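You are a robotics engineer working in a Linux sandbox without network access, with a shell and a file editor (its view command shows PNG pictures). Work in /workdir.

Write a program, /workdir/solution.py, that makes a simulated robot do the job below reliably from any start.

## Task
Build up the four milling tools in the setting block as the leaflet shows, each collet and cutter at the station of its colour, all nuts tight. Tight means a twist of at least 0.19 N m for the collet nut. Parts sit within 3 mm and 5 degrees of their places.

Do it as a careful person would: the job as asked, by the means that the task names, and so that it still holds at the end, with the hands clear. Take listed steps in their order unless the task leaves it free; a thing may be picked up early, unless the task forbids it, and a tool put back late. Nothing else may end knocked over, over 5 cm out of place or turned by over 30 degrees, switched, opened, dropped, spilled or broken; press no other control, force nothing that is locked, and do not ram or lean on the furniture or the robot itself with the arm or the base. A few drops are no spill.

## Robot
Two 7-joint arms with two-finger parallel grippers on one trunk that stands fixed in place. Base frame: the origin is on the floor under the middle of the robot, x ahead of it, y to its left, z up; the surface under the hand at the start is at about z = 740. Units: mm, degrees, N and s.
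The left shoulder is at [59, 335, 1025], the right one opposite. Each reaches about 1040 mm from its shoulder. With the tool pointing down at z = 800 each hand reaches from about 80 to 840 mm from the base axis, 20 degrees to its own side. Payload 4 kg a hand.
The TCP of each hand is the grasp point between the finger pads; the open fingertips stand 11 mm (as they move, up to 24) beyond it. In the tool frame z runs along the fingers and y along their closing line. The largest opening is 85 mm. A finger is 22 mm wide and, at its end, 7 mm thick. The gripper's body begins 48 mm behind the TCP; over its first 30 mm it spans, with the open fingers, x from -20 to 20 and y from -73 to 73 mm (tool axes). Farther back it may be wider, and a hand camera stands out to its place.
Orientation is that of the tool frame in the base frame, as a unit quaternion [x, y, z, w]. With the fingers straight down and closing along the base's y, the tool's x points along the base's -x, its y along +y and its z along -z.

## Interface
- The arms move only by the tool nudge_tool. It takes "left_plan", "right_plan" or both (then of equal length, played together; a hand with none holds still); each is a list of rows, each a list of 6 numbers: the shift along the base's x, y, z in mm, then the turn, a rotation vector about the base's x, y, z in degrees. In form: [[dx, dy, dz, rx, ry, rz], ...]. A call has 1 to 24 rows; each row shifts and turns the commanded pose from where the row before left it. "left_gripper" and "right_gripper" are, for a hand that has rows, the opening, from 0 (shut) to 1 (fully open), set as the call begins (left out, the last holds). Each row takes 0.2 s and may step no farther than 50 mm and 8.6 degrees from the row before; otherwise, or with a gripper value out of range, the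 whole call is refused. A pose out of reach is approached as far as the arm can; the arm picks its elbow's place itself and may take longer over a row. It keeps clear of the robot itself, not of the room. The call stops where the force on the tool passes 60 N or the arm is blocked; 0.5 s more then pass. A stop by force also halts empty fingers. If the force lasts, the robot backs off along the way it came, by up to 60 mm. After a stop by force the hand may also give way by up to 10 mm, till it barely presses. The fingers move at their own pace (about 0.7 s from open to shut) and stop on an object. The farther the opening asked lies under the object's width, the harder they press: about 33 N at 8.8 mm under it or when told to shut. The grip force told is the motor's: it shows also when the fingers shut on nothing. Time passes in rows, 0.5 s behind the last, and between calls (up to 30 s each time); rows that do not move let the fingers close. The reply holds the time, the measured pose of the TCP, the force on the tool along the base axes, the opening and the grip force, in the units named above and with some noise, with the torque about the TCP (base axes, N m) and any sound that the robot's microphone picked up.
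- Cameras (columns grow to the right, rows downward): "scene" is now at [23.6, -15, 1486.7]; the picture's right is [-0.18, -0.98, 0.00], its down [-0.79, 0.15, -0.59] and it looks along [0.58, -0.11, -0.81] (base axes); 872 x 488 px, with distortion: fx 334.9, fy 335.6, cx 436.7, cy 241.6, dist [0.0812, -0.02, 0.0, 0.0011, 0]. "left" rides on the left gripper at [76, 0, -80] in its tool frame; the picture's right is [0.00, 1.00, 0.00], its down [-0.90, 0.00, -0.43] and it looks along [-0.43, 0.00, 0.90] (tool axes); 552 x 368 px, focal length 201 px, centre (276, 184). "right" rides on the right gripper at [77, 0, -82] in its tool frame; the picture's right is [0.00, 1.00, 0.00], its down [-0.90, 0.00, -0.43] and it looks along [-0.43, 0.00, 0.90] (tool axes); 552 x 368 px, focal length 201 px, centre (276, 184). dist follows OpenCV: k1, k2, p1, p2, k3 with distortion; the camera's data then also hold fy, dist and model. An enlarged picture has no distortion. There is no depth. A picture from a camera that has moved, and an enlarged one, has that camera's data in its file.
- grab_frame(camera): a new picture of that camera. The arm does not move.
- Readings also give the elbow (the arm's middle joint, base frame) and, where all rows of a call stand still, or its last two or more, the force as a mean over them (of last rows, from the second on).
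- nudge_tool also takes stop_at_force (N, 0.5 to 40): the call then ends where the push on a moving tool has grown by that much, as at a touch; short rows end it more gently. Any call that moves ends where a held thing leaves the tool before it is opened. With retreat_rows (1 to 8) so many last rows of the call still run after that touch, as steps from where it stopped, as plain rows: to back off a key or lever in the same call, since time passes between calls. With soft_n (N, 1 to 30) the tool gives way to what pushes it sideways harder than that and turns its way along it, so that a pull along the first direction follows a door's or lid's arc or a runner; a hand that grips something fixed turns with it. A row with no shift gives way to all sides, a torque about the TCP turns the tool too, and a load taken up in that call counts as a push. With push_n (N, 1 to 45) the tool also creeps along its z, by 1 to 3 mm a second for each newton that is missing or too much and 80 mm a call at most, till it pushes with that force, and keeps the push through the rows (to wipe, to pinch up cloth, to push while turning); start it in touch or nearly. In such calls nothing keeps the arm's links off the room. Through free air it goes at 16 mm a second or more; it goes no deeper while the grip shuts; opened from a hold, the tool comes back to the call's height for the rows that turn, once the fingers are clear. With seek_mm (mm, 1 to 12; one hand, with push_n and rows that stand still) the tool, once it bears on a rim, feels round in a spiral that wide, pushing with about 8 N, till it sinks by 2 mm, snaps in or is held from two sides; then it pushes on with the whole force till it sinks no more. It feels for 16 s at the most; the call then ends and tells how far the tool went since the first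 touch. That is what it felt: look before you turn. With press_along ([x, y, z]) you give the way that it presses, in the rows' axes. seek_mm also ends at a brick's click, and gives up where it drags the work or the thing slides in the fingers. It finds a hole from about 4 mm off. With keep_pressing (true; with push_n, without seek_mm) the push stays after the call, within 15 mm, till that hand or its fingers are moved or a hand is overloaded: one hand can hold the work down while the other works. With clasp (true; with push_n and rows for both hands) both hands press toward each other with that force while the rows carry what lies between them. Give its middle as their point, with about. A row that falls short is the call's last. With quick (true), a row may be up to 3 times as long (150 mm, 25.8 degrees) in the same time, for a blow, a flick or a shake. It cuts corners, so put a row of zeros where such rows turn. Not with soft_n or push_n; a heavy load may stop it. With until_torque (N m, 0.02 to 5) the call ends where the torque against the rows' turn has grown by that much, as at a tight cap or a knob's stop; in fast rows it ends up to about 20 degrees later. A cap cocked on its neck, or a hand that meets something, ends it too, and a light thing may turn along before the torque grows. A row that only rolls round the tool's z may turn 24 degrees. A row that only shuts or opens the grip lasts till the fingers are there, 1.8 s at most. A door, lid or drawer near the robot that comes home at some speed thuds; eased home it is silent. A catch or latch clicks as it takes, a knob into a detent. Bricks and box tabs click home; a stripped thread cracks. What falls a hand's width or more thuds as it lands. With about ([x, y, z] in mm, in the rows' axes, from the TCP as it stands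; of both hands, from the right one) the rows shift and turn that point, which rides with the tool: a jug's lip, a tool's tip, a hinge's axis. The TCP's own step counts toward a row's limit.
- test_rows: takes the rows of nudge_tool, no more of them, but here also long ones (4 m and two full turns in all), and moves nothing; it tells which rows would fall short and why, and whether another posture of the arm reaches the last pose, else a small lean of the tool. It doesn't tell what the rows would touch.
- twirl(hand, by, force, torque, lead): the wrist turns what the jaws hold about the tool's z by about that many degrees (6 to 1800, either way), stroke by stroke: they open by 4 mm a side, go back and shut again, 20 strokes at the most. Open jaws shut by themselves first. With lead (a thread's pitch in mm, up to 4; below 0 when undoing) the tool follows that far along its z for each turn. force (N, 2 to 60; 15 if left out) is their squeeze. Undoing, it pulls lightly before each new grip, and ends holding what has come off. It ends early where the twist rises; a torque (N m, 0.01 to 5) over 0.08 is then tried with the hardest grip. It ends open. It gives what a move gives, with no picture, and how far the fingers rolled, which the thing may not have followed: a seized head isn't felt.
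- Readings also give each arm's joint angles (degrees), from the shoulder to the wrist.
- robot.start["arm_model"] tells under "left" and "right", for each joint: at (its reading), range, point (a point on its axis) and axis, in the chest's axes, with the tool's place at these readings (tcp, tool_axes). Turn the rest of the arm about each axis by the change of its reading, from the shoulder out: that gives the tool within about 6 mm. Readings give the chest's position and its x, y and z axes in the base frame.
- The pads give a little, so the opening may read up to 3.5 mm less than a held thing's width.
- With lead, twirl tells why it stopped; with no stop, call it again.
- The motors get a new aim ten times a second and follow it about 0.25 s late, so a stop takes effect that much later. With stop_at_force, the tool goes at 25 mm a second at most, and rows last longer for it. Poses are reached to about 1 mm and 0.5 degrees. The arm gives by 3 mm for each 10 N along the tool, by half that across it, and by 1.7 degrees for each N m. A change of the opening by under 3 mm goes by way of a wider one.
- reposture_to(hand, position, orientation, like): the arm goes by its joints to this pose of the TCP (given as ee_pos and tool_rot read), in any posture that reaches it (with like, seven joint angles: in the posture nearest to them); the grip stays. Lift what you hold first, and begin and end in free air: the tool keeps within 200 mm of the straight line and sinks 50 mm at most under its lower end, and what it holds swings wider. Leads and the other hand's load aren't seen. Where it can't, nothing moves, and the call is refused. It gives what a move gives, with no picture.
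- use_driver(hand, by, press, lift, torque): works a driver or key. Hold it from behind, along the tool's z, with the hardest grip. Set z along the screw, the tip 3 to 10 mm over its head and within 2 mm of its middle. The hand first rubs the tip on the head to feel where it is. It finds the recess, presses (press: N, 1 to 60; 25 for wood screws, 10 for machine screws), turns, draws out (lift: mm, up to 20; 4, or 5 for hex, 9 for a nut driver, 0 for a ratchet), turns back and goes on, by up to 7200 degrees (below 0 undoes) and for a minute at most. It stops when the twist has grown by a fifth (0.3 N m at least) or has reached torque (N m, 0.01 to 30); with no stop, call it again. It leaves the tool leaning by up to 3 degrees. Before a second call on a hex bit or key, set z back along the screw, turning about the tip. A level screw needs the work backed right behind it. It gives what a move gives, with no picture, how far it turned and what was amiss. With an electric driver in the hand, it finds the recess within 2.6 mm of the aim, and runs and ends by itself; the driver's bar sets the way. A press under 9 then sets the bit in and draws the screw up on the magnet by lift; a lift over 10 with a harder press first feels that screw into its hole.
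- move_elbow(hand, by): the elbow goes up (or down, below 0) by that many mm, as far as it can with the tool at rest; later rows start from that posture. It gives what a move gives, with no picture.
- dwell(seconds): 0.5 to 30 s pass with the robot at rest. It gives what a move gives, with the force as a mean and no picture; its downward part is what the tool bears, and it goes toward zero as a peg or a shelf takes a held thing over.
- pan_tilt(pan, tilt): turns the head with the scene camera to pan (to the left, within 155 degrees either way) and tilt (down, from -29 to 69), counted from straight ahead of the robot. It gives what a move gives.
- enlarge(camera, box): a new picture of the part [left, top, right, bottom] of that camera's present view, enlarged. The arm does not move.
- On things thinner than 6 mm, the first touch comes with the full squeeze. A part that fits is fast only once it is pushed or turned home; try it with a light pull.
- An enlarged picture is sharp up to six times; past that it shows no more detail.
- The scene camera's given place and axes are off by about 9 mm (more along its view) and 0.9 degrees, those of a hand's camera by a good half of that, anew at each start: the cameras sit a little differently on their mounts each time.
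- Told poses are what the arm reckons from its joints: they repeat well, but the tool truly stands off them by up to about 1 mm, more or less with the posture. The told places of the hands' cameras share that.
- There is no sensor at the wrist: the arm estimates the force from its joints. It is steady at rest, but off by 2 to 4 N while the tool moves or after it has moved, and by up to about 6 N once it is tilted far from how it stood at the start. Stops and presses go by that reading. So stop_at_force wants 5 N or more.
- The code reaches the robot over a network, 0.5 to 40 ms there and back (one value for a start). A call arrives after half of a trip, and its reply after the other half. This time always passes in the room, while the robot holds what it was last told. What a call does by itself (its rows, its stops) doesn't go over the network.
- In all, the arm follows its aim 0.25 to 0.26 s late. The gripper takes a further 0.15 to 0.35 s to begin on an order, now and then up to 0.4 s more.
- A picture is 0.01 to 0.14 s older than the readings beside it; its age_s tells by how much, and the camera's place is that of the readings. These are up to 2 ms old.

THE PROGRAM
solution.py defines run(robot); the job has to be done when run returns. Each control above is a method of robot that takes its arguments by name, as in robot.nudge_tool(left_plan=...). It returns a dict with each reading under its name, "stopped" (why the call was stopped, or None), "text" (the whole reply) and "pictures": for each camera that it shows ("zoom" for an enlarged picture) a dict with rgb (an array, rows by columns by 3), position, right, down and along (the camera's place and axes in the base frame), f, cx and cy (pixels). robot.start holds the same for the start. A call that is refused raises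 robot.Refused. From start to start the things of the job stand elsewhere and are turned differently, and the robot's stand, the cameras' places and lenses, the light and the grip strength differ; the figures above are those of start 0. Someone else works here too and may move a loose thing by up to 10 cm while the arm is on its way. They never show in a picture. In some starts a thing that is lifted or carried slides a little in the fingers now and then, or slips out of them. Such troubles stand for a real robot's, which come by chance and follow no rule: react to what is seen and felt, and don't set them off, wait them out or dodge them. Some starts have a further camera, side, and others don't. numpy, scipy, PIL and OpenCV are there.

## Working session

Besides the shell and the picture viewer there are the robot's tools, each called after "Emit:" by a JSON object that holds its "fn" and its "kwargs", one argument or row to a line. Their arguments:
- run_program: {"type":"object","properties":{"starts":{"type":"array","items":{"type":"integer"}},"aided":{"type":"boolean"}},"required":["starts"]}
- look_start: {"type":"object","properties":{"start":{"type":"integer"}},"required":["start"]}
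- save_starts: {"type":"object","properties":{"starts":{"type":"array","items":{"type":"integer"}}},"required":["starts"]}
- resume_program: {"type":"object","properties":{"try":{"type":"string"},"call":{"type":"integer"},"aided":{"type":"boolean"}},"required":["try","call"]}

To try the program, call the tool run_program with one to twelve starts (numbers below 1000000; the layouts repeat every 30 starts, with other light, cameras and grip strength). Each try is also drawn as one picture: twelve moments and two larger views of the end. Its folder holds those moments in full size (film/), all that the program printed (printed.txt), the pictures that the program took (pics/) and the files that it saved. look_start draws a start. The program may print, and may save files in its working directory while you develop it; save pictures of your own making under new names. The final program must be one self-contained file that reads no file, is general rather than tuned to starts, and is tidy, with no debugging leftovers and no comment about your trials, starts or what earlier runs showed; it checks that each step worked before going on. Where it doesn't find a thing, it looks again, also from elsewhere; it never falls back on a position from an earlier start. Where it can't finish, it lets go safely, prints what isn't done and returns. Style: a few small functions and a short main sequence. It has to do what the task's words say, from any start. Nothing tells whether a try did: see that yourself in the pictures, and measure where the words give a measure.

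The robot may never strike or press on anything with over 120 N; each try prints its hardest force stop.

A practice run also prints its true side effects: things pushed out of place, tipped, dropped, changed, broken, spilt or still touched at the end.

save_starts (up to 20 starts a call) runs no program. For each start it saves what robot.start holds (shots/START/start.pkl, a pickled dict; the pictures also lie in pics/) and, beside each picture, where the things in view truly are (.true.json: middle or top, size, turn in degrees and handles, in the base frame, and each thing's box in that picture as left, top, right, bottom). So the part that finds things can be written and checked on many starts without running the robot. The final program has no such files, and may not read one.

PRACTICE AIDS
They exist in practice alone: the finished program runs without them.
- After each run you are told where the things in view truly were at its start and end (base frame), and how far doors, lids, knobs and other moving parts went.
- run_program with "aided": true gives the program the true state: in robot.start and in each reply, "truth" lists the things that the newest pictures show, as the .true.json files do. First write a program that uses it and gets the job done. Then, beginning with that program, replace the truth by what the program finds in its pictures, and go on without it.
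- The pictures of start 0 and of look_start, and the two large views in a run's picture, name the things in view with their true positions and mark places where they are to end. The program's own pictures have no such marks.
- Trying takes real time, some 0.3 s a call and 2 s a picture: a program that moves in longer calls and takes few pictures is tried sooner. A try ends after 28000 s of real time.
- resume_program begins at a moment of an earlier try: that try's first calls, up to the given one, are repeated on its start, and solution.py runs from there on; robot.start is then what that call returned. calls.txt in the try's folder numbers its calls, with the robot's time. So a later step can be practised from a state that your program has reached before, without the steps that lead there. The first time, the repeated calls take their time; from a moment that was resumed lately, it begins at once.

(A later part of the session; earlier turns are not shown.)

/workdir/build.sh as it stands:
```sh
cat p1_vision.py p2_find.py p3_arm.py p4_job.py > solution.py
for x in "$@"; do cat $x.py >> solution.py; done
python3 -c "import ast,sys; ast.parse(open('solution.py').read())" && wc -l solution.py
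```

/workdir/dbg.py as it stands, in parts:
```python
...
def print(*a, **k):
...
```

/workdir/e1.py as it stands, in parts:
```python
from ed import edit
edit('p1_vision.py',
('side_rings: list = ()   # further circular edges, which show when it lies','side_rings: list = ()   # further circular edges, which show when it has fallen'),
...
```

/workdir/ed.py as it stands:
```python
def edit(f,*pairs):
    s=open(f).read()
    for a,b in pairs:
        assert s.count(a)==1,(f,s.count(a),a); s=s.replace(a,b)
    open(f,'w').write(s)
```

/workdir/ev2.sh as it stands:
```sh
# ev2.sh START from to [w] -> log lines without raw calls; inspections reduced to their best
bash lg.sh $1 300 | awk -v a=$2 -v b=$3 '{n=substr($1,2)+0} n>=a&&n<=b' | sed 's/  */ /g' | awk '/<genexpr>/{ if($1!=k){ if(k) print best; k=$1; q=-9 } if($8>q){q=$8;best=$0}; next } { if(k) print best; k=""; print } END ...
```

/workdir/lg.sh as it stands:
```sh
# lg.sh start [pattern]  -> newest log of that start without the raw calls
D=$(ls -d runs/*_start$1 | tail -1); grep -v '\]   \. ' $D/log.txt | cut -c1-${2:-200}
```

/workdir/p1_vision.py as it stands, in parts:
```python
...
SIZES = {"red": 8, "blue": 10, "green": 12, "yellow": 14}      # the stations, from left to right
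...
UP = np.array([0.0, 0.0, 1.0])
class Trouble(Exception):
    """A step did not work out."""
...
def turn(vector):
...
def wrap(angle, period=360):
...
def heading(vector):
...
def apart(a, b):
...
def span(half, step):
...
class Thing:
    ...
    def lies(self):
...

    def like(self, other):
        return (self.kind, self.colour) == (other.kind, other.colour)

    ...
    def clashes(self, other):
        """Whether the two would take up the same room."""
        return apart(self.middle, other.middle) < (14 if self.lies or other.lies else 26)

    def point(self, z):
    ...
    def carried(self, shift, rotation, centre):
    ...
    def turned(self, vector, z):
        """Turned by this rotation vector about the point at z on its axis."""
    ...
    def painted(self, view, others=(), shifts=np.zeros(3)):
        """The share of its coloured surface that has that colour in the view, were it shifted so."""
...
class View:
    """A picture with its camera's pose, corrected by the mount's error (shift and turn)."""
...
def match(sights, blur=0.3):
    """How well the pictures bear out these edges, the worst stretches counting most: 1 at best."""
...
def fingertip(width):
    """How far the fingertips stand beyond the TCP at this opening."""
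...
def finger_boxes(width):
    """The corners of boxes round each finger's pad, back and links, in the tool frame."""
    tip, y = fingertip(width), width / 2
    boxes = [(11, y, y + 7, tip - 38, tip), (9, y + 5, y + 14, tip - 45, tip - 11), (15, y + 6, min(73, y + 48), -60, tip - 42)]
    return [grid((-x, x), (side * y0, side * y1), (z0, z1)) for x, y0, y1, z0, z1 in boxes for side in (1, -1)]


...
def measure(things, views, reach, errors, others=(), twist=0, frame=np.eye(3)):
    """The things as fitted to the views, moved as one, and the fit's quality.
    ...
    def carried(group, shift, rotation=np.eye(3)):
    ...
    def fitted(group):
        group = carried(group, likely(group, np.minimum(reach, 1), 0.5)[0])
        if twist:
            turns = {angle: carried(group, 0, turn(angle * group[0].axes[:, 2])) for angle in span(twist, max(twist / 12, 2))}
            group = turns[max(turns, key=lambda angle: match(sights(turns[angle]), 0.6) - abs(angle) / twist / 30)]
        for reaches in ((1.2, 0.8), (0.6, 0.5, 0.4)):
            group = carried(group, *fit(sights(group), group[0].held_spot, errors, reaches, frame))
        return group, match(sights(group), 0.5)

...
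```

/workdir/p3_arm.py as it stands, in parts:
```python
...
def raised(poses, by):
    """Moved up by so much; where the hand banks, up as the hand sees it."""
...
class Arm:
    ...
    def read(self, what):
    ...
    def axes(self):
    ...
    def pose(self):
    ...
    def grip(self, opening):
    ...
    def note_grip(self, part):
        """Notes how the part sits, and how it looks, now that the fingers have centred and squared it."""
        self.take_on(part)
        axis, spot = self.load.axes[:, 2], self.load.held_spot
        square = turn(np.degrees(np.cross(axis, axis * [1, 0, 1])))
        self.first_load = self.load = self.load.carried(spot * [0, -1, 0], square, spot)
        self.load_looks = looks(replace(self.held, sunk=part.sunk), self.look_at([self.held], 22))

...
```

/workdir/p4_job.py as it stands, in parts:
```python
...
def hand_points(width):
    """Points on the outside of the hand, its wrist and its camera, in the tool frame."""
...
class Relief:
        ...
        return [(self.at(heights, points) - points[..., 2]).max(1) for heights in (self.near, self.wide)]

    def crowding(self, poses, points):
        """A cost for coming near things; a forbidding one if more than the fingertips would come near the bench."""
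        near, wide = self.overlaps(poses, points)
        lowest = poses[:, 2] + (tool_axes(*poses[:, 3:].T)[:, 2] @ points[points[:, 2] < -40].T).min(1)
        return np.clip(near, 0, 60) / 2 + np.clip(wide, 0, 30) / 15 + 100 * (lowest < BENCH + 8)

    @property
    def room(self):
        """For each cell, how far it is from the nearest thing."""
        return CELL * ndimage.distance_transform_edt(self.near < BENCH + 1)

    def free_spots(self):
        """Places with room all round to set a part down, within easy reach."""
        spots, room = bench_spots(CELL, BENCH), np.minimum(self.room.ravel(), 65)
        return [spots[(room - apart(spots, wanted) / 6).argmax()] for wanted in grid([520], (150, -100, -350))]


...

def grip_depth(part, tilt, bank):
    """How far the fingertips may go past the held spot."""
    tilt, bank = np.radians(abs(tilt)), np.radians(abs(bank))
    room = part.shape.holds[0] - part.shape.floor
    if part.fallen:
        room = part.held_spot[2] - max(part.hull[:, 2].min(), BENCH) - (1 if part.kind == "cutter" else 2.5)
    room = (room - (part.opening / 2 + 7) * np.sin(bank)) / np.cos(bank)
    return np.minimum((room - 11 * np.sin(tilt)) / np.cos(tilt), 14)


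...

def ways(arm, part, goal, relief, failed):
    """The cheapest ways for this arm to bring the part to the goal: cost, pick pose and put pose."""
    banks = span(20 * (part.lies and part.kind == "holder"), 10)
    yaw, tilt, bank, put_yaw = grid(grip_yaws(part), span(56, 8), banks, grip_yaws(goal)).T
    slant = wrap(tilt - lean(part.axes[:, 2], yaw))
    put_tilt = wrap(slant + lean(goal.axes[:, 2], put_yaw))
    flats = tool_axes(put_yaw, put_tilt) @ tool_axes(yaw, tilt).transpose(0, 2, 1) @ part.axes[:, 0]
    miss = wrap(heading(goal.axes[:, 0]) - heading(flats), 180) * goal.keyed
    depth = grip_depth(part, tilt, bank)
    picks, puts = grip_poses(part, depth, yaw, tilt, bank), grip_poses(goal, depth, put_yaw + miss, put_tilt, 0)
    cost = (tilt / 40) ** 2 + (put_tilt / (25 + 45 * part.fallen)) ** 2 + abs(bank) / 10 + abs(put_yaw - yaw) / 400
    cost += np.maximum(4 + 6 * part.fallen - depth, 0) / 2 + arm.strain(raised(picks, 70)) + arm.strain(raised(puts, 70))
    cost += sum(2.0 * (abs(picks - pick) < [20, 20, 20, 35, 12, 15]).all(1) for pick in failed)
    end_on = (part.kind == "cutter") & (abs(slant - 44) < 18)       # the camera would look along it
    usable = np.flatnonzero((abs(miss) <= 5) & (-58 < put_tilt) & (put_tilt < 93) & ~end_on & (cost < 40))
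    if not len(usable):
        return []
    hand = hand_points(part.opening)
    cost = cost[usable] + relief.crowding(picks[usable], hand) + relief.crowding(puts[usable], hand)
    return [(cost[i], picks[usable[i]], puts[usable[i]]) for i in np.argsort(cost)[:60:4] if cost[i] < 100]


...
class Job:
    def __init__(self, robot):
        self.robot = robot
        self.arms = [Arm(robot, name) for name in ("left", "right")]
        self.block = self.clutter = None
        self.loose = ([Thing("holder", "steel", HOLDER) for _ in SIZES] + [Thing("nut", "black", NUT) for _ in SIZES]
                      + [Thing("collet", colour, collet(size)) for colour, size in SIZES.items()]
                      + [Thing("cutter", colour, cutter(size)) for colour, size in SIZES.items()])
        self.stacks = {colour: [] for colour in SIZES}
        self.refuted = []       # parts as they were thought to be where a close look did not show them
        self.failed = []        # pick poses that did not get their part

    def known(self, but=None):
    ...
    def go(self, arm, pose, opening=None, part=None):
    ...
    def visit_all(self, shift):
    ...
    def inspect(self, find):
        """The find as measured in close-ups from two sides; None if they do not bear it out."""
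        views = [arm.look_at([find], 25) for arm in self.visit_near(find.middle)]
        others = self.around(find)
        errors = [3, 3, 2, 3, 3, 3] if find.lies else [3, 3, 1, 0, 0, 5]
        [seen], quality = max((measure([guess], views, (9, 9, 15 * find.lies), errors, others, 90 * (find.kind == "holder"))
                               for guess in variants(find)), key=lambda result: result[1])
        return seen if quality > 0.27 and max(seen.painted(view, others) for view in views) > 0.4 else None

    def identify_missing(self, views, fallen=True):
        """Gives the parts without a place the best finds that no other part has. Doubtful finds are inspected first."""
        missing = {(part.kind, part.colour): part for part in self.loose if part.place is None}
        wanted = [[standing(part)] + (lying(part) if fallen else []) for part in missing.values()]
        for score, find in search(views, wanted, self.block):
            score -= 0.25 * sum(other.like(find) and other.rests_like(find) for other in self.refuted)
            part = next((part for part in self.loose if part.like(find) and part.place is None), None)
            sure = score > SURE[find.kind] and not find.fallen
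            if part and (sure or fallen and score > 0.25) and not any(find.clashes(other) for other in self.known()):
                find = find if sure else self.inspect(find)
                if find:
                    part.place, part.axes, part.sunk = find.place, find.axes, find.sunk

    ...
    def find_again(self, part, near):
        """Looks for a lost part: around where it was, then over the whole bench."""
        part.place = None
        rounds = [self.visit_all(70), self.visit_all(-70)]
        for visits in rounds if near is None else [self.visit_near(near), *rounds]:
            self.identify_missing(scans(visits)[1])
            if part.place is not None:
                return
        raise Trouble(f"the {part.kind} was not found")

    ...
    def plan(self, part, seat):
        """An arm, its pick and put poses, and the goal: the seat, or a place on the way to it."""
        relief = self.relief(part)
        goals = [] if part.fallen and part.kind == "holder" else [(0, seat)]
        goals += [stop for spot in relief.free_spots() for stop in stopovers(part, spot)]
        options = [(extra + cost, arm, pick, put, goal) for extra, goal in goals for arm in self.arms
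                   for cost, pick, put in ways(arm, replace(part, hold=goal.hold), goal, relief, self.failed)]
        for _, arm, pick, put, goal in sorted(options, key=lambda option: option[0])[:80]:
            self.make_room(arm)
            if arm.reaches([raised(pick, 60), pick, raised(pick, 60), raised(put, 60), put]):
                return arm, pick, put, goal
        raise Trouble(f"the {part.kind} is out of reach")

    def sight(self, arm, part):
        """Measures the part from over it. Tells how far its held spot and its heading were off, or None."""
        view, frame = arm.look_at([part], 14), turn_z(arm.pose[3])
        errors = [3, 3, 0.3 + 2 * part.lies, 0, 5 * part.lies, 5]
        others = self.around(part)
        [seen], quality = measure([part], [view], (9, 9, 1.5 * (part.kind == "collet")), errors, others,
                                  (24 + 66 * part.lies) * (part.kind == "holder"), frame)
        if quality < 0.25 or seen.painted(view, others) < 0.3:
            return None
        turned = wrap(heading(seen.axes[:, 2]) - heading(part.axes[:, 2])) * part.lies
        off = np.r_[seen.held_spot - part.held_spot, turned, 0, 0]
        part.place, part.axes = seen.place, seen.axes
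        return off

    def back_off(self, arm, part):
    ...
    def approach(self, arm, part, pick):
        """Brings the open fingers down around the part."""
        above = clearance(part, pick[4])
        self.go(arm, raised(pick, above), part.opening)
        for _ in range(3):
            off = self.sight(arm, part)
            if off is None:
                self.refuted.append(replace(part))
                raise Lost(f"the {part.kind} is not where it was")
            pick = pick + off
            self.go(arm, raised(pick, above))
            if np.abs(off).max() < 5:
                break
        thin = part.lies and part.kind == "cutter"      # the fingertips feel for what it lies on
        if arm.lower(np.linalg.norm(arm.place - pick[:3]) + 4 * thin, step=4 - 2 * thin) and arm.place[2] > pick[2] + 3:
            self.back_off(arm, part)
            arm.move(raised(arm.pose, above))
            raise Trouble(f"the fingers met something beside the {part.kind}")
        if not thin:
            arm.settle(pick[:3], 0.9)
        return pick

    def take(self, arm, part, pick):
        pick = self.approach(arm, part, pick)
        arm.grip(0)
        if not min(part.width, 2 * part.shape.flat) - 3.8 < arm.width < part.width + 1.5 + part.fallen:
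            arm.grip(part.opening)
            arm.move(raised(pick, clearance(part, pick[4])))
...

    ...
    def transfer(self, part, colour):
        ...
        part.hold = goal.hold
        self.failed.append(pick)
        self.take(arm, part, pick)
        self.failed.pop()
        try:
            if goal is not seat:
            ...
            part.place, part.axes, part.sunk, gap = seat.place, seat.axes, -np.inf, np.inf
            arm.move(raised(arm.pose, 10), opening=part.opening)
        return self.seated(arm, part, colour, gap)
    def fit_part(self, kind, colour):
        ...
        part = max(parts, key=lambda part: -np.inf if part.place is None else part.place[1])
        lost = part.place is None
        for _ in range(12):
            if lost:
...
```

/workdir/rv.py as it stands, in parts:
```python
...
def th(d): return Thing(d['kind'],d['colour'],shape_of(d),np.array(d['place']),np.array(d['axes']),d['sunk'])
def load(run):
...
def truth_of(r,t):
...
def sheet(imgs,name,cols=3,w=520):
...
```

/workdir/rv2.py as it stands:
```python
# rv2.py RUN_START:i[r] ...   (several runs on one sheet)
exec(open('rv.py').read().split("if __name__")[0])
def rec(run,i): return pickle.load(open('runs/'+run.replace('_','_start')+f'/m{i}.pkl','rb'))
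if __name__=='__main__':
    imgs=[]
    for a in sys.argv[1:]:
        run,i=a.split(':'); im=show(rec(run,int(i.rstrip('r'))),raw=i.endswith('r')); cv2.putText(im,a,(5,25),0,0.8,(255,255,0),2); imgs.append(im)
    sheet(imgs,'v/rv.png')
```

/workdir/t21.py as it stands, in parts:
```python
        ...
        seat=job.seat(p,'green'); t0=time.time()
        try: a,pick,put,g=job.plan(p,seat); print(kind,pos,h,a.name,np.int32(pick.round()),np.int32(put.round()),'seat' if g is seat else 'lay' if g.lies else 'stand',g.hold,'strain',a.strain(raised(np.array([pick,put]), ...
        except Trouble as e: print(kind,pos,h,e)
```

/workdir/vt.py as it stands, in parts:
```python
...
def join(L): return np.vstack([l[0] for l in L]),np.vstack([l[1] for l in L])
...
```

View /workdir/v/rv.png

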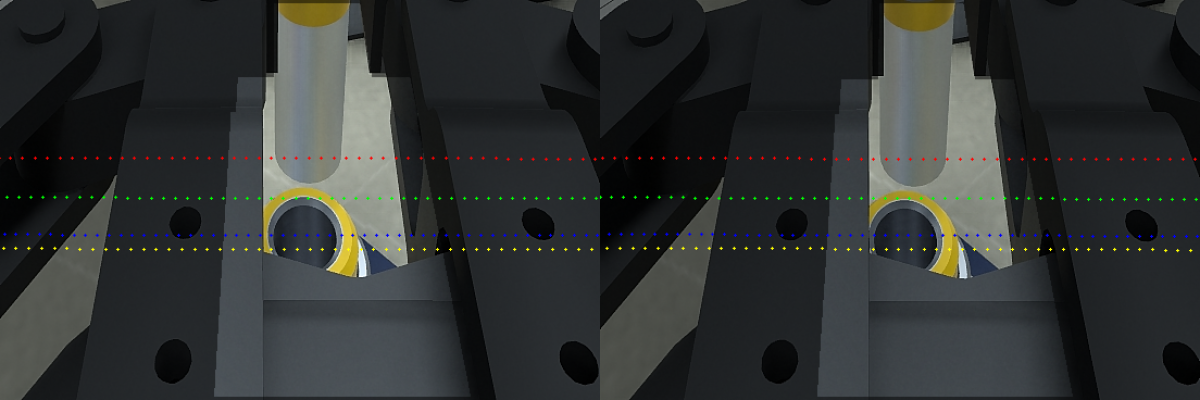

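```bash
cd /workdir && python3 - <<'EOF'
from ed import edit
edit('p1_vision.py',
('''    """The corners of boxes round each finger's pad, back and links, in the tool frame."""
    tip, y = fingertip(width), width / 2
    boxes = [(11, y, y + 7, tip - 38, tip), (9, y + 5, y + 14, tip - 45, tip - 11), (15, y + 6, min(73, y + 48), -60, tip - 42)]
''','''    """The corners of boxes round each finger's pad, back and links, and round the palm, in the tool frame."""
    tip, y = fingertip(width), width / 2
    boxes = [(11, y, y + 7, tip - 38, tip), (9, y + 5, y + 14, tip - 45, tip - 11),
             (15, y + 2, min(73, y + 48), -60, tip - 42), (15, 0, 45, -85, -52)]
'''),
('''        return apart(self.middle, other.middle) < (14 if self.lies or other.lies else 26)
''','''        unmistakable = self.colour in SIZES and self.colour != other.colour
        return apart(self.middle, other.middle) < (14 * (not unmistakable) if self.lies or other.lies else 26)
'''),
('''        """Whether the two would take up the same room."""''','''        """Whether the two would take up the same room, so that one must have been mistaken for the other."""'''))
edit('p4_job.py',
('for view in views) > 0.4 else None','for view in views) > 0.2 else None'),
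('seen.painted(view, others) < 0.3:\n            return None','seen.painted(view, others) < 0.12:\n            return None'),
('fallen and score > 0.25)','fallen and score > 0.22)'),
('rounds = [self.visit_all(70), self.visit_all(-70)]','rounds = [self.visit_all(shift) for shift in (70, -70, -220, 220)]'))
EOF
cat > t25.py <<'EOF'
exec(open('rv2.py').read().split("if __name__=='__main__':\n    imgs")[0])
imgs=[]
for run,i,g in [('017_62',i,i-1) for i in range(119,140,4)]:
    r=rec(run,i); G=pickle.load(open('runs/'+run.replace('_','_start')+f'/g{g}.pkl','rb'))
    v=View(*r['views'][0][:3],[c@G['axes'].T+G['place'] for c in finger_boxes(12.5)])
    o,q=measure([th(d) for d in r['things']],[v],r['reach'],r['errors'],[th(d) for d in r['others']])
    print(round(q,2),o[-1].middle-truth_of(r,o[-1])['centre'])
    im=v.rgb.copy(); im[v.clear==0]//=2
    imgs.append(im)
sheet(imgs[:2],'v/rv.png',cols=2,w=600)
EOF
python3 t25.py; bash ev2.sh 76 0 2000 200 | grep -n "X \|HOOK\|DONE"
```

```text
0.79 [-0.61  1.22  0.42]
0.67 [-0.88  1.19  0.45]
0.75 [-0.75  1.06  0.46]
0.72 [-0.74  1.23  0.45]
0.76 [-0.51  1.15  0.48]
0.74 [-0.69  1.17  0.49]
1:[0 0] HOOK green blue
17:[91 92] HOOK drop 68
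18:[95 98] X transfer the holder slipped out of the fingers
25:[124 157] DONE holder blue
28:[131 170] HOOK drop 85
29:[135 175] X transfer the holder slipped out of the fingers
42:[187 296] DONE holder green
45:[194 310] HOOK drop 103
46:[198 315] X transfer the holder slipped out of the fingers
51:[217 368] X transfer the holder is not where it was
65:[343 554] DONE holder yellow
68:[350 566] HOOK drop 56
69:[353 570] X transfer the collet slipped out of the fingers
76:[382 598] DONE collet blue
79:[389 610] HOOK drop 72
80:[393 615] X transfer the collet slipped out of the fingers
88:[426 650] DONE collet green
91:[434 663] HOOK drop 56
92:[437 667] X transfer the cutter slipped out of the fingers
99:[468 701] DONE cutter blue
102:[475 712] HOOK drop 62
103:[479 716] X transfer the cutter slipped out of the fingers
106:[496 736] X plan the cutter is out of reach
107:[496 736] X transfer the cutter is out of reach
108:[496 736] X plan the cutter is out of reach
109:[496 736] X transfer the cutter is out of reach
110:[496 736] X plan the cutter is out of reach
111:[496 736] X transfer the cutter is out of reach
112:[496 736] X plan the cutter is out of reach
113:[496 736] X transfer the cutter is out of reach
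114:[496 736] X plan the cutter is out of reach
115:[496 736] X transfer the cutter is out of reach
116:[496 736] X plan the cutter is out of reach
117:[496 736] X transfer the cutter is out of reach
118:[496 736] X plan the cutter is out of reach
119:[496 736] X transfer the cutter is out of reach
120:[496 736] X plan the cutter is out of reach
121:[496 736] X transfer the cutter is out of reach
122:[496 736] X plan the cutter is out of reach
123:[496 736] X transfer the cutter is out of reach
124:[496 736] X plan the cutter is out of reach
125:[496 736] X transfer the cutter is out of reach
126:[496 736] X plan the cutter is out of reach
127:[496 736] X transfer the cutter is out of reach
130:[504 759] HOOK drop 81
131:[507 764] X transfer the nut slipped out of the fingers
138:[538 804] DONE nut blue
```

```bash
cd /workdir && python3 - <<'EOF'
from ed import edit
edit('p1_vision.py',
('''    @property
    def opening(self):
        """How wide the fingers open for it."""
        return self.width + (9 if self.lies else 14)

''',''),
('''    def like(self, other):
''','''    def opening(self, yaw):
        """How wide the fingers open for it; wider if they come askew to it as it lies."""
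        return self.width + (9 + 0.55 * abs(wrap(yaw - heading(self.axes[:, 2]), 180)) if self.lies else 14)

    def like(self, other):
'''))
edit('p3_arm.py',
('''        square = turn(np.degrees(np.cross(axis, axis * [1, 0, 1])))
''','''        normal = np.cross(axis, axis * [1, 0, 1])
        square = turn(np.degrees(abs(np.arcsin(axis[1]))) * normal / (np.linalg.norm(normal) + 1e-9))
'''))
edit('p4_job.py',
('def grip_depth(part, tilt, bank):','def grip_depth(part, yaw, tilt, bank):'),
('(part.opening / 2 + 7)','(part.opening(yaw) / 2 + 7)'),
('''def ways(arm, part, goal, relief, failed):
    """The cheapest ways for this arm to bring the part to the goal: cost, pick pose and put pose."""
''','''def ways(arm, part, goal, skew, relief, tried):
    """The cheapest ways for this arm to bring the part to the goal: cost, pick pose and put pose.

    With a skew, the fingers come at that angle to a lying part, and turn it as they shut.
    """
    hand = hand_points(part.opening(heading(part.axes[:, 2]) + skew))
    part = replace(part, hold=goal.hold).turned(skew * UP, part.shape.holds[goal.hold])
'''),
('depth = grip_depth(part, tilt, bank)','depth = grip_depth(part, yaw, tilt, bank)'),
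('''    cost += sum(2.0 * (abs(picks - pick) < [20, 20, 20, 35, 12, 15]).all(1) for pick in failed)
''','''    cost += abs(skew) / 4 + sum(2.0 * (abs(picks - pick) < [20, 20, 20, 35, 12, 15]).all(1) for pick in tried)
'''),
('''    hand = hand_points(part.opening)
''',''),
('''        self.failed = []        # pick poses that did not get their part
''','''        self.tried = []         # pick poses that have not got the present part into its seat
'''),
('''        options = [(extra + cost, arm, pick, put, goal) for extra, goal in goals for arm in self.arms
                   for cost, pick, put in ways(arm, replace(part, hold=goal.hold), goal, relief, self.failed)]
''','''        skews = span(35 * (part.lies and part.kind != "holder"), 35)
        options = [(extra + cost, arm, pick, put, goal) for extra, goal in goals for arm in self.arms for skew in skews
                   for cost, pick, put in ways(arm, part, goal, skew, relief, self.tried)]
'''),
('self.go(arm, raised(pick, above), part.opening)','self.go(arm, raised(pick, above), part.opening(pick[3]))'),
('arm.grip(part.opening)','arm.grip(part.opening(pick[3]))'),
('''        self.failed.append(pick)
        self.take(arm, part, pick)
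        self.failed.pop()
''','''        self.tried.append(pick)
        self.take(arm, part, pick)
'''),
('opening=part.opening)','opening=part.opening(put[3]))'),
('''        lost = part.place is None
        for _ in range(12):''','''        lost, self.tried = part.place is None, []
        for _ in range(12):'''))
EOF
grep -n "opening" p4_job.py; sed -i 's/grip_depth(replace(p,hold=g.hold),pick\[4\]/grip_depth(replace(p,hold=g.hold),pick[3],pick[4]/; s/(.cutter.,(780,-500),(0,90,180))/("cutter",(780,-500),(0,90,180)),("cutter",(825,-294),(90,270,60)),("cutter",(880,-400),(90,270,0)),("collet",(830,-400),(90,270,0))/' t21.py; bash build.sh; python3 t21.py
```

```text
70:    room = (room - (part.opening(yaw) / 2 + 7) * np.sin(bank)) / np.cos(bank)
84:    hand = hand_points(part.opening(heading(part.axes[:, 2]) + skew))
184:    def go(self, arm, pose, opening=None, part=None):
185:        arm.move(*self.route(arm, arm.pose, pose, part), opening=opening)
307:        self.go(arm, raised(pick, above), part.opening(pick[3]))
330:            arm.grip(part.opening(pick[3]))
429:            arm.move(raised(arm.pose, 10), opening=part.opening(put[3]))
1382 solution.py
holder (820, 145) 0 left [811 145 769   0  24   0] [511 148 769   0  24   0] lay 1 strain [0.  0.1] d 14 0.7s
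holder (820, 145) 60 left [815 146 777  60 -16 -20] [ 486 -341  779  -50   74    0] stand 1 strain [2.3 0. ] d 5 0.8s
holder (820, 145) 75 left [815 145 777  75 -16 -20] [ 486 -341  779  -50   74    0] stand 1 strain [0.5 0. ] d 5 0.7s
holder (820, 145) 105 left [818 146 772 -75  40  10] [ 513  142  782 -140  -50    0] stand 1 strain [0.1 0.1] d 9 0.8s
holder (820, 145) 180 left [821 145 768   0  48   0] [ 517  145  780 -140  -42    0] stand 1 strain [0.  0.1] d 14 0.9s
holder (820, 145) 255 right [818 142 769  75  56 -10] [ 494 -346  784  110  -34    0] stand 1 strain [1.5 0.1] d 9 0.8s
holder (800, -100) 30 right [ 792 -104  769   30   24    0] [ 487 -352  769    0   24    0] lay 1 strain [0.  0.1] d 14 0.7s
holder (800, -100) 90 right [ 795 -102  777   90  -16  -20] [517 133 779  80  74   0] stand 1 strain [1.7 0. ] d 5 0.8s
holder (800, -100) 110 left [798 -98 771 -75  48  10] [ 514  143  783 -140  -42    0] stand 1 strain [0.1 0.1] d 9 0.8s
holder (800, -100) 270 right [ 798 -101  772   90   40  -10] [ 492 -344  782  120  -50    0] stand 1 strain [1.  0.1] d 9 0.8s
holder (400, 0) 0 left [396   0 769   0 -16   0] [491 -96 776 -40  74   0] stand 1 strain [1.3 0. ] d 14 0.9s
holder (400, 0) 90 left [400  -1 768 -90  48   0] [ 517  145  780 -140  -42    0] stand 1 strain [0.1 0.1] d 14 0.9s
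holder (400, 0) 180 left [ 403    0  769 -180  -24    0] [ 497 -346  777 -100   66    0] stand 1 strain [0.5 0. ] d 14 0.9s
collet (420, -500) 0 right [ 432 -500  766    0    0    0] [ 619 -294  842   30   84    0] seat 1 strain [0. 0.] d 11 0.8s
collet (420, -500) 90 right [ 420 -488  766   90    0    0] [ 620 -296  842   40   84    0] seat 1 strain [0.3 0.1] d 11 0.8s
collet (420, -500) 180 right [ 408 -500  766    0    0    0] [ 484 -352  766    0    0    0] lay 1 strain [0. 0.] d 11 0.8s
collet (420, -500) None right [ 420 -495  773   90  -32    0] [505 148 755   0  64   0] lay 2 strain [0.1 0.6] d 14 2.7s
cutter (780, -500) 0 right [ 749 -500  766    0    8    0] [ 465 -352  766    0    8    0] lay 3 strain [0.2 0. ] d 1 0.4s
cutter (780, -500) 90 right [ 776 -467  767  125  -16    0] [ 613 -302  878   40   74    0] seat 1 strain [1.  0.1] d -0 0.4s
cutter (780, -500) 180 right [ 738 -500  767    0   32    0] [ 619 -268  886  120  -58    0] seat 1 strain [0.  0.1] d -3 0.4s
cutter (825, -294) 90 right [ 814 -251  766  -55   40    0] [ 619 -269  890  120  -50    0] seat 1 strain [1.2 0.1] d -5 0.4s
cutter (825, -294) 270 right [ 817 -334  767   55   32    0] [ 619 -268  886  120  -58    0] seat 1 strain [0.4 0.1] d -3 0.4s
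cutter (825, -294) 60 right [ 804 -331  767   60   32    0] [ 454 -100  767    0   32    0] lay 3 strain [0.4 0.1] d -3 0.4s
cutter (880, -400) 90 right [ 867 -353  765  -55   48    0] [ 620 -270  895  120  -42    0] seat 1 strain [2.1 0.1] d -8 0.4s
cutter (880, -400) 270 right [ 867 -409  765  -55   48    0] [ 501 -100  765    0   48    0] lay 1 strain [0.8 0.2] d -8 0.4s
cutter (880, -400) 0 right [ 842 -400  767    0   24    0] [ 458 -100  767    0   24    0] lay 3 strain [0.  0.1] d -2 0.4s
collet (830, -400) 90 right [ 825 -380  768  125  -32    0] [ 619 -297  852   40   52    0] seat 1 strain [0.7 0. ] d 6 0.7s
collet (830, -400) 270 right [ 822 -424  766   55   48    0] [ 626 -277  857  110  -36    0] seat 1 strain [1.  0.1] d 4 0.7s
collet (830, -400) 0 right [ 836 -400  768    0   24    0] [ 502 -352  768    0   24    0] lay 1 strain [0. 0.] d 7 0.7s
nut (450, 250) 0 left [451 250 768   0   0   0] [ 623 -283  844  -40   90    0] seat 1 strain [0. 0.] d 14 0.7s
nut (450, 250) 180 right [446 250 768 180 -24   0] [ 623 -292  847   30   66    0] seat 1 strain [0.3 0. ] d 14 0.7s
nut (450, 250) None right [443 251 768 170 -24   0] [505 148 767   0  66   0] lay 1 strain [0.2 0.7] d 6 2.5s
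```

```bash
cd /workdir && for s in 63 70 62 72; do echo == $s; grep "HOOK\|DONE\|^.\{0,12\} X t\|notyet" runs/017_start$s/log.txt | sed 's/X transfer//; s/slipped out of the fingers/slip/; s/\[\([0-9]*\) [0-9]*\]/\1/' | grep -v "HOOK drop" | tr '\n' ';' | cut -c1-1500; echo; done
```

```text
== 63
0 HOOK green red;94  the holder slip;125 notyet holder red;144 DONE holder red;155  the holder slip;185 notyet holder green;218 notyet holder green;251 notyet holder green;283 notyet holder green;313 notyet holder green;342 notyet holder green;375 notyet holder green;391 DONE holder green;403  the holder slip;516 notyet holder yellow;533 DONE holder yellow;543  the collet slip;571 DONE collet red;582  the collet slip;610 DONE collet green;620  the cutter slip;649 DONE cutter red;660  the cutter slip;691 notyet cutter green;707 DONE cutter green;718  the nut slip;749 DONE nut red;760  the nut slip;797 DONE nut green;

== 70
0 HOOK red green;94  the holder slip;124 notyet holder red;144 DONE holder red;158  the holder slip;187  the holder slip;290 notyet holder green;306 DONE holder green;317  the holder slip;346 notyet holder yellow;364 DONE holder yellow;376  the collet slip;409 DONE collet red;419  the collet slip;453 DONE collet green;465  the cutter slip;496 notyet cutter red;515 DONE cutter red;525  the cutter slip;555 DONE cutter green;566  the nut slip;599 notyet nut red;604  the nut is not where it was;636 DONE nut red;649  the nut slip;679 DONE nut green;

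== 62
0 HOOK yellow red;99  the holder slip;136 notyet holder red;155 DONE holder red;169  the holder slip;204 notyet holder blue;223 DONE holder blue;235  the holder slip;266 notyet holder yellow;285 DONE holder yellow;295  the collet slip;330 DONE collet red;342  the collet slip;376 DONE collet yellow;386  the cutter slip;416 DONE cutter red;427  the cutter slip;456 notyet cutter yellow;476  the yellow station does not look as it should;494  the yellow station does not look as it should;512  the yellow station does not look as it should;530  the yellow station does not look as it should;548  the yellow station does not look as it should;566  the yellow station does not look as it should;584  the yellow station does not look as it should;602  the yellow station does not look as it should;620  the yellow station does not look as it should;638  the yellow station does not look as it should;649  the nut slip;677 DONE nut red;

== 72
0 HOOK yellow green;94  the holder slip;124 notyet holder red;137 notyet holder red;160 DONE holder red;172  the holder slip;201 notyet holder green;214 notyet holder green;233 DONE holder green;244  the holder slip;273 DONE holder yellow;283  the collet slip;317 DONE collet green;329  the collet slip;359 notyet collet yellow;375 DONE collet yellow;386  the cutter slip;419 DONE cutter green;430  the cutter slip;600  the nut slip;634 DONE nut green;
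```

```bash
cd /workdir && bash ev2.sh 63 155 392 175 | grep -v "LOAD\|check_load"; echo; bash ev2.sh 70 566 640 175 | grep -v "LOAD"
```

```text
[155 232] X transfer the holder slipped out of the fingers
[167 237] S holder steel 50 0.66@763,-326 0.55@558,-298 0.42@585,41L91 0.26@560,7L14 0.21@708,-29L90 0.20@587,-6
[171 270] M 31 <genexpr> holder q 0.48 p 0.77 moved [-1.4 0.5 -1.2] at [586.8 0.7 762.4] err [1.2 1.1 0.1] tilt 90.3/90 yaw 0.1
[173 293] PLAN holder steel left [583.3 40.1 766.7 -85. 48. 0. ] [ 537.1 196.5 779.5 -130. -42.3 0. ] STAGE hold 1 lies False
[175 299] M 38 sight holder q 0.57 p 0.90 moved [-1.3 0. -1.5] at [585.5 0.8 760.9] err [-0.2 1.1 -0.8] tilt 89.5/90 yaw 11.6
[185 318] notyet holder green
[188 329] PLAN holder steel right [537.6 198.4 814.9 20. 16. 0. ] [ 679.4 -289.5 827.9 68.8 16. 0. ] seat
[190 334] M 40 sight holder q 0.49 p 0.85 moved [-1.2 -0.6 0.5] at [538.7 198.7 740.5] err [-0.3 0.7 1. ] tilt 0.0/0 yaw 74.8
[215 372] gap 8.6
[218 375] notyet holder green
[219 375] PLAN holder steel right [ 681.2 -286.7 837.1 20. 0. 0. ] [ 680.3 -286.9 828.2 22.7 0. 0. ] seat
[221 382] M 44 sight holder q 0.51 p 0.62 moved [-0.6 -0.4 0.4] at [ 680.7 -287. 762.2] err [-0.3 1. 0.7] tilt 0.0/1 yaw 66.8
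[248 419] gap 8.8
[251 423] notyet holder green
[252 423] PLAN holder steel right [ 681.3 -287.3 837.4 20. 0. 0. ] [ 680.4 -287.1 828.2 19.1 0. 0. ] seat
[254 428] M 48 sight holder q 0.51 p 0.79 moved [-1.2 0.6 -0.4] at [ 680.1 -286.8 761.8] err [-0.9 1.2 0.3] tilt 0.0/1 yaw 80.7
[280 463] gap 9.1
[283 466] notyet holder green
[284 466] PLAN holder steel right [ 681.5 -287.3 836.9 20. 0. 0. ] [ 680.4 -287.4 828.2 19.1 0. 0. ] seat
[286 471] M 52 sight holder q 0.53 p 0.79 moved [-0.9 0.1 0.6] at [ 680.6 -287.2 762.2] err [-0.4 0.8 0.7] tilt 0.0/1 yaw -87.9
[310 506] gap 9.0
[313 509] notyet holder green
[314 509] PLAN holder steel right [ 681.4 -287.2 836.7 20. 0. 0. ] [ 680.5 -287.3 828.2 21.3 0. 0. ] seat
[316 514] M 56 sight holder q 0.53 p 0.76 moved [-1. 0. 0.6] at [ 680.4 -287.2 762.1] err [-0.6 0.8 0.6] tilt 0.0/1 yaw -66.4
[339 548] gap 11.4
[342 551] notyet holder green
[343 551] PLAN holder steel right [ 681.4 -287.2 837.1 30. 0. 0. ] [ 680.5 -287.5 828.2 26.4 0. 0. ] seat
[345 557] M 60 sight holder q 0.64 p 0.85 moved [-0.8 0. 0.4] at [ 680.6 -287.2 762.2] err [-0.4 0.8 0.7] tilt 0.0/1 yaw -19.5
[372 593] gap 8.0
[375 596] notyet holder green
[376 596] PLAN holder steel right [ 681.2 -287.3 836.3 30. 0. 0. ] [ 680.6 -287.2 828.2 16.3 0. 0. ] seat
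[378 601] M 64 sight holder q 0.70 p 0.89 moved [-1. 1.1 0.4] at [ 680.2 -286.2 761.4] err [0.2 0.8 0.9] tilt 0.0/1 yaw 0.6
[388 615] gap 0.8
[391 618] DONE holder green
[392 618] PLAN holder steel right [ 559.3 -296.8 815. 30. 0. 0. ] [ 680.7 -363.4 828.2 6.2 0. 0. ] seat

[566 898] X transfer the nut slipped out of the fingers
[579 909] S nut black 26 1.28@451,20 1.28@503,92 1.17@402,133U 0.79@524,-60 0.45@409,557L-170 0.29@239,74L90
[583 922] M 133 <genexpr> nut q 0.86 p 1.00 moved [-0.5 -0.2 -1.4] at [401.7 132.4 766. ] err [ 0.7 -0.6 -0. ] tilt 180.0/180
[585 929] PLAN nut black right [393.3 137.3 767.5 150. -32. 0. ] [509.5 180. 769.6 0. 58. 0. ] STAGE hold 1 lies True
[588 936] M 134 sight nut q 0.70 p 1.00 moved [-2.2 1.1 0.3] at [399.5 133.5 766.3] err [-1.5 0.5 0.3] tilt 180.0/180
[595 949] M 135 check_load nut q 0.71 p 0.95 moved [ 0.2 0. -0.4] at [510.7 181. 787.9] err [-0.3 0. 0.2] tilt 88.6/90
[599 955] notyet nut red
[602 975] PLAN nut black left [525.3 180.6 768.4 0.2 0. 0. ] [622.2 -82.3 844. -30. 90.3 0. ] seat
[604 980] M 136 sight nut q -0.01 p 0.83 moved [ 5.9 -9.8 0.5] at [517.2 170.7 760.4] err [ 6.2 14.7 0.4] tilt 90.0/90
[604 980] X transfer the nut is not where it was
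[616 985] S nut black 26 1.26@503,92 1.25@451,20 1.20@523,-60 0.98@524,155L0 0.35@430,566U 0.26@451,542L24
[620 996] M 138 <genexpr> nut q 0.70 p 1.00 moved [-0. -0.7 -0.2] at [511.2 155.6 759.4] err [ 0.2 -0.4 -0.6] tilt 89.8/90
[621 996] PLAN nut black left [525.2 155.6 768. 0. 0. 0. ] [622.2 -82.3 844. -30. 89.8 0. ] seat
[623 1000] M 142 sight nut q 0.75 p 1.00 moved [-1.3 0.2 -1. ] at [509.9 155.7 758.4] err [-1.1 -0.2 -1.5] tilt 89.6/90
[629 1012] M 143 check_load nut q 0.75 p 0.97 moved [-1. 0.9 0.7] at [629. -86.1 897.5] err [-0. -0. 0.5] tilt 0.4/1
[633 1018] gap 0.6
[636 1021] DONE nut red
[640 1046] PLAN nut black right [501.6 93.1 764.9 50. 0. 0. ] [ 630.1 -237.7 855.6 50. 0. 0. ] seat
```

```bash
cd /workdir && cat > t26.py <<'EOF'
exec(open('rv2.py').read().split("if __name__=='__main__':\n    imgs")[0])
import re
n=0
for f in sorted(glob.glob('runs/01[47]_start*/log.txt')):
    run=f.split('/')[1].replace('_start','_')
    out=[]
    for l in open(f):
        m=re.match(r'\[(\d+) \d+\]\s+M (\d+) sight holder',l)
        if not m: continue
        try: r=rec(run,int(m[2]))
        except Exception: continue
        p=th(r['things'][0]); T=truth_of(r,p)
        if p.lies or not T or T['tilt']>5 or np.linalg.norm(p.middle-T['centre'])>10: continue
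        V=[View(*v) for v in r['views']]; O=[th(d) for d in r['others']]; e=[]
        for tw,extra in ((24,0),(90,0),(90,50)):
            [g],q=measure([p.turned(extra*UP,0)],V,r['reach'],r['errors'],O,tw,r['frame']); e.append(f"{wrap(heading(g.axes[:,0])-T['yaw'],180):.0f}/{100*q:.0f}")
        out.append(' '.join(e))
    print(run,' | '.join(out),flush=True)
EOF
python3 t26.py
```

```text
014_1 -1/69 -1/69 -1/69 | -0/72 -0/72 2/70 | 1/68 1/68 1/68 | 0/71 0/71 1/72
014_10 1/72 1/72 -1/70 | -1/78 -1/78 -1/78 | 0/68 0/68 5/68 | 1/66 1/66 -1/67
014_11 -0/74 -0/74 -0/74 | 0/66 0/66 0/66 | -0/85 -0/85 -2/86 | 0/73 0/73 0/72
014_2 0/79 0/79 0/79 | -0/82 -0/82 0/82 | 1/72 1/71 1/72 | 1/75 1/75 0/74
014_3 0/83 0/83 -0/83 | -0/71 -0/70 -4/71 | -1/68 -1/68 -1/68 | -2/71 -0/68 -2/70
014_4 -0/61 -0/61 -0/60 | -1/70 -1/70 -1/69 | -1/82 -1/82 -0/82 | -2/81 1/81 0/81
014_7 -0/68 -0/68 -0/68 | -1/74 -1/74 2/73 | -0/71 -0/71 -2/70 | -0/62 -0/62 -0/62 | 0/73 0/73 0/73
014_8 -0/67 -0/68 -0/67 | -2/82 0/81 -2/82 | 2/77 2/77 -3/78 | 0/73 0/73 4/68
014_9 -4/59 -0/58 3/60 | 4/78 4/78 -1/78 | 4/75 1/74 4/75 | -0/68 -6/68 0/68 | -2/78 -2/78 -3/78
017_62 0/80 0/80 0/80 | -0/66 -0/66 -0/66 | 0/80 0/80 0/80 | -0/66 -0/66 -0/66 | 0/68 0/68 0/68 | -0/69 -0/69 -0/69
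017_63 -2/81 -2/81 -2/80 | -1/70 0/68 -0/69 | 3/71 -0/74 -0/74 | 75/49 -2/68 4/67 | 67/51 -0/74 0/69 | 81/51 -2/74 -4/71 | -88/53 -4/73 -0/74 | -66/53 0/77 0/74 | -20/64 -0/74 -0/74 | 1/70 1/69 1/70 | -0/63 -0/63 -0/62 | -0/66 -0/66 -0/66
017_65 -1/75 -1/75 -1/75 | -7/55 -11/54 -12/53 | 0/70 -6/68 0/70 | 0/71 0/71 0/71 | -0/59 -0/59 -0/59 | -0/74 -0/74 0/73 | 1/68 1/68 0/68
017_67 0/62 0/62 0/62 | 0/63 0/63 0/63 | -0/78 -0/78 -0/78 | 1/72 1/71 1/72 | -0/60 -6/61 -0/60 | -1/57 -1/58 -1/57
017_70 -0/73 -0/73 -0/73 | 0/66 0/66 0/66 | -1/78 -1/78 -1/78 | -0/69 -0/69 -0/69 | 5/69 0/68 1/69 | 0/69 0/69 0/69
017_72 -1/64 -1/64 -1/64 | -1/70 -1/70 -0/70 | 0/85 0/85 0/86 | -1/64 -0/64 -0/64 | -1/73 -1/73 -1/72 | 0/73 -0/74 -1/74
017_76 -0/67 -0/67 3/66 | 3/65 -7/63 -0/63 | -2/76 -2/76 -2/76 | 0/75 0/75 0/76 | -0/63 -0/63 -0/63 | -0/68 -0/68 -0/68
```

```bash
cd /workdir && python3 - <<'EOF'
from ed import edit
edit('p1_vision.py',
('''        if twist:
            turns = {angle: carried(group, 0, turn(angle * group[0].axes[:, 2])) for angle in span(twist, max(twist / 12, 2))}
''','''        step = twist
        while step > 2:
            half, step = step, max(step / 12, 2)
            turns = {angle: carried(group, 0, turn(angle * group[0].axes[:, 2])) for angle in span(half, step)}
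'''))
edit('p4_job.py',
('''        [seen], quality = measure([part], [view], (9, 9, 1.5 * (part.kind == "collet")), errors, others,
                                  (24 + 66 * part.lies) * (part.kind == "holder"), frame)
''','''        [seen], quality = measure([part], [view], (9, 9, 1.5 * (part.kind == "collet")), errors, others,
                                  90 * (part.kind == "holder"), frame)
'''),
('''        turned = wrap(heading(seen.axes[:, 2]) - heading(part.axes[:, 2])) * part.lies
        off = np.r_[seen.held_spot - part.held_spot, turned, 0, 0]
        part.place, part.axes = seen.place, seen.axes
        return off
''','''        turned = wrap(heading(seen.axes.T) - heading(part.axes.T), 180)
        off = np.r_[seen.held_spot - part.held_spot, turned[2] * part.lies, 0, 0]
        part.place, part.axes = seen.place, seen.axes
        if abs(turned[0]) > 25 and not part.fallen:
            raise Trouble(f"the {part.kind} has been turned")
        return off
'''))
EOF
bash build.sh; python3 t26.py
```

```text
1386 solution.py
014_1 -1/69 -1/69 -1/69 | -0/72 1/70 2/70 | 1/68 1/68 1/68 | 0/71 0/71 0/71
014_10 1/72 1/72 1/73 | -1/78 0/79 -1/78 | 0/68 0/68 5/68 | 1/66 -1/67 1/66
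014_11 -0/74 -0/74 -0/74 | 0/66 0/66 0/66 | -0/85 -0/85 -0/85 | 0/73 0/73 0/72
014_2 0/79 0/79 0/79 | -0/82 -0/82 -0/82 | 1/72 1/72 1/72 | 1/75 1/75 -0/74
014_3 0/83 0/83 0/83 | -0/71 -0/71 -4/71 | -1/68 -1/68 -1/67 | -2/71 -2/71 -0/68
014_4 -0/61 0/60 0/60 | -1/70 -1/70 -1/69 | -1/82 -1/82 -1/82 | -2/81 -2/81 -2/81
014_7 -0/68 -0/68 -0/68 | -1/74 -1/74 -1/74 | -0/71 -0/71 -0/70 | -0/62 -0/62 -0/62 | 0/73 0/73 0/73
014_8 -0/67 -0/67 -0/67 | -2/82 -2/82 -1/82 | 2/77 2/77 -3/78 | 0/73 0/73 -0/74
014_9 -4/59 -1/58 3/60 | 4/78 4/78 4/78 | 4/75 4/75 4/75 | -0/68 0/68 0/68 | -2/78 -2/78 -3/78
017_62 0/80 0/80 0/80 | -0/66 -0/66 -0/66 | 0/80 0/80 0/80 | -0/66 -0/66 -0/66 | 0/68 0/68 0/68 | -0/69 -0/69 -0/69
017_63 -2/81 -2/81 -2/80 | -1/70 -1/70 -1/70 | 3/71 3/71 -0/74 | 75/49 -2/68 1/67 | 67/51 -0/74 0/69 | 81/51 -2/74 -2/73 | -88/53 -0/74 -0/74 | -66/53 0/77 0/75 | -20/64 -0/74 -0/74 | 1/70 1/69 1/70 | -0/63 -0/63 -0/63 | -0/66 -0/66 -0/66
017_65 -1/75 -1/75 -1/75 | -7/55 -7/55 -7/55 | 0/70 -0/70 0/70 | 0/71 0/71 0/71 | -0/59 -0/59 -0/59 | -0/74 -0/74 0/74 | 1/68 1/68 0/68
017_67 0/62 0/62 -1/62 | 0/63 0/63 0/63 | -0/78 -0/78 -0/78 | 1/72 1/72 1/71 | -0/60 -6/61 -0/60 | -1/57 -1/57 -1/57
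017_70 -0/73 -0/73 -0/73 | 0/66 0/66 0/66 | -1/78 -1/78 -1/78 | -0/69 -0/69 -0/69 | 5/69 5/69 1/69 | 0/69 0/69 0/69
017_72 -1/64 -1/64 -1/64 | -1/70 -1/70 -1/70 | 0/85 0/85 0/85 | -1/64 -1/64 -0/64 | -1/73 -1/73 -1/73 | 0/73 0/73 -0/74
017_76 -0/67 -0/67 2/66 | 3/65 0/62 3/65 | -2/76 -2/76 -2/76 | 0/75 0/75 0/75 | -0/63 -0/63 -0/63 | -0/68 -0/68 -0/68
```

```bash
cd /workdir && python3 mock.py 2 2>&1 | tail -5; bash build.sh dbg; df -h . | tail -1; du -sh runs; free -m
```

```text
198 calls 1459 rows
1472 solution.py
/dev/vda        252G   11G   71G  14% /
9.3G	runs
               total        used        free      shared  buff/cache   available
Mem:            3984         363        3291          13         584        3620
Swap:              0           0           0
```

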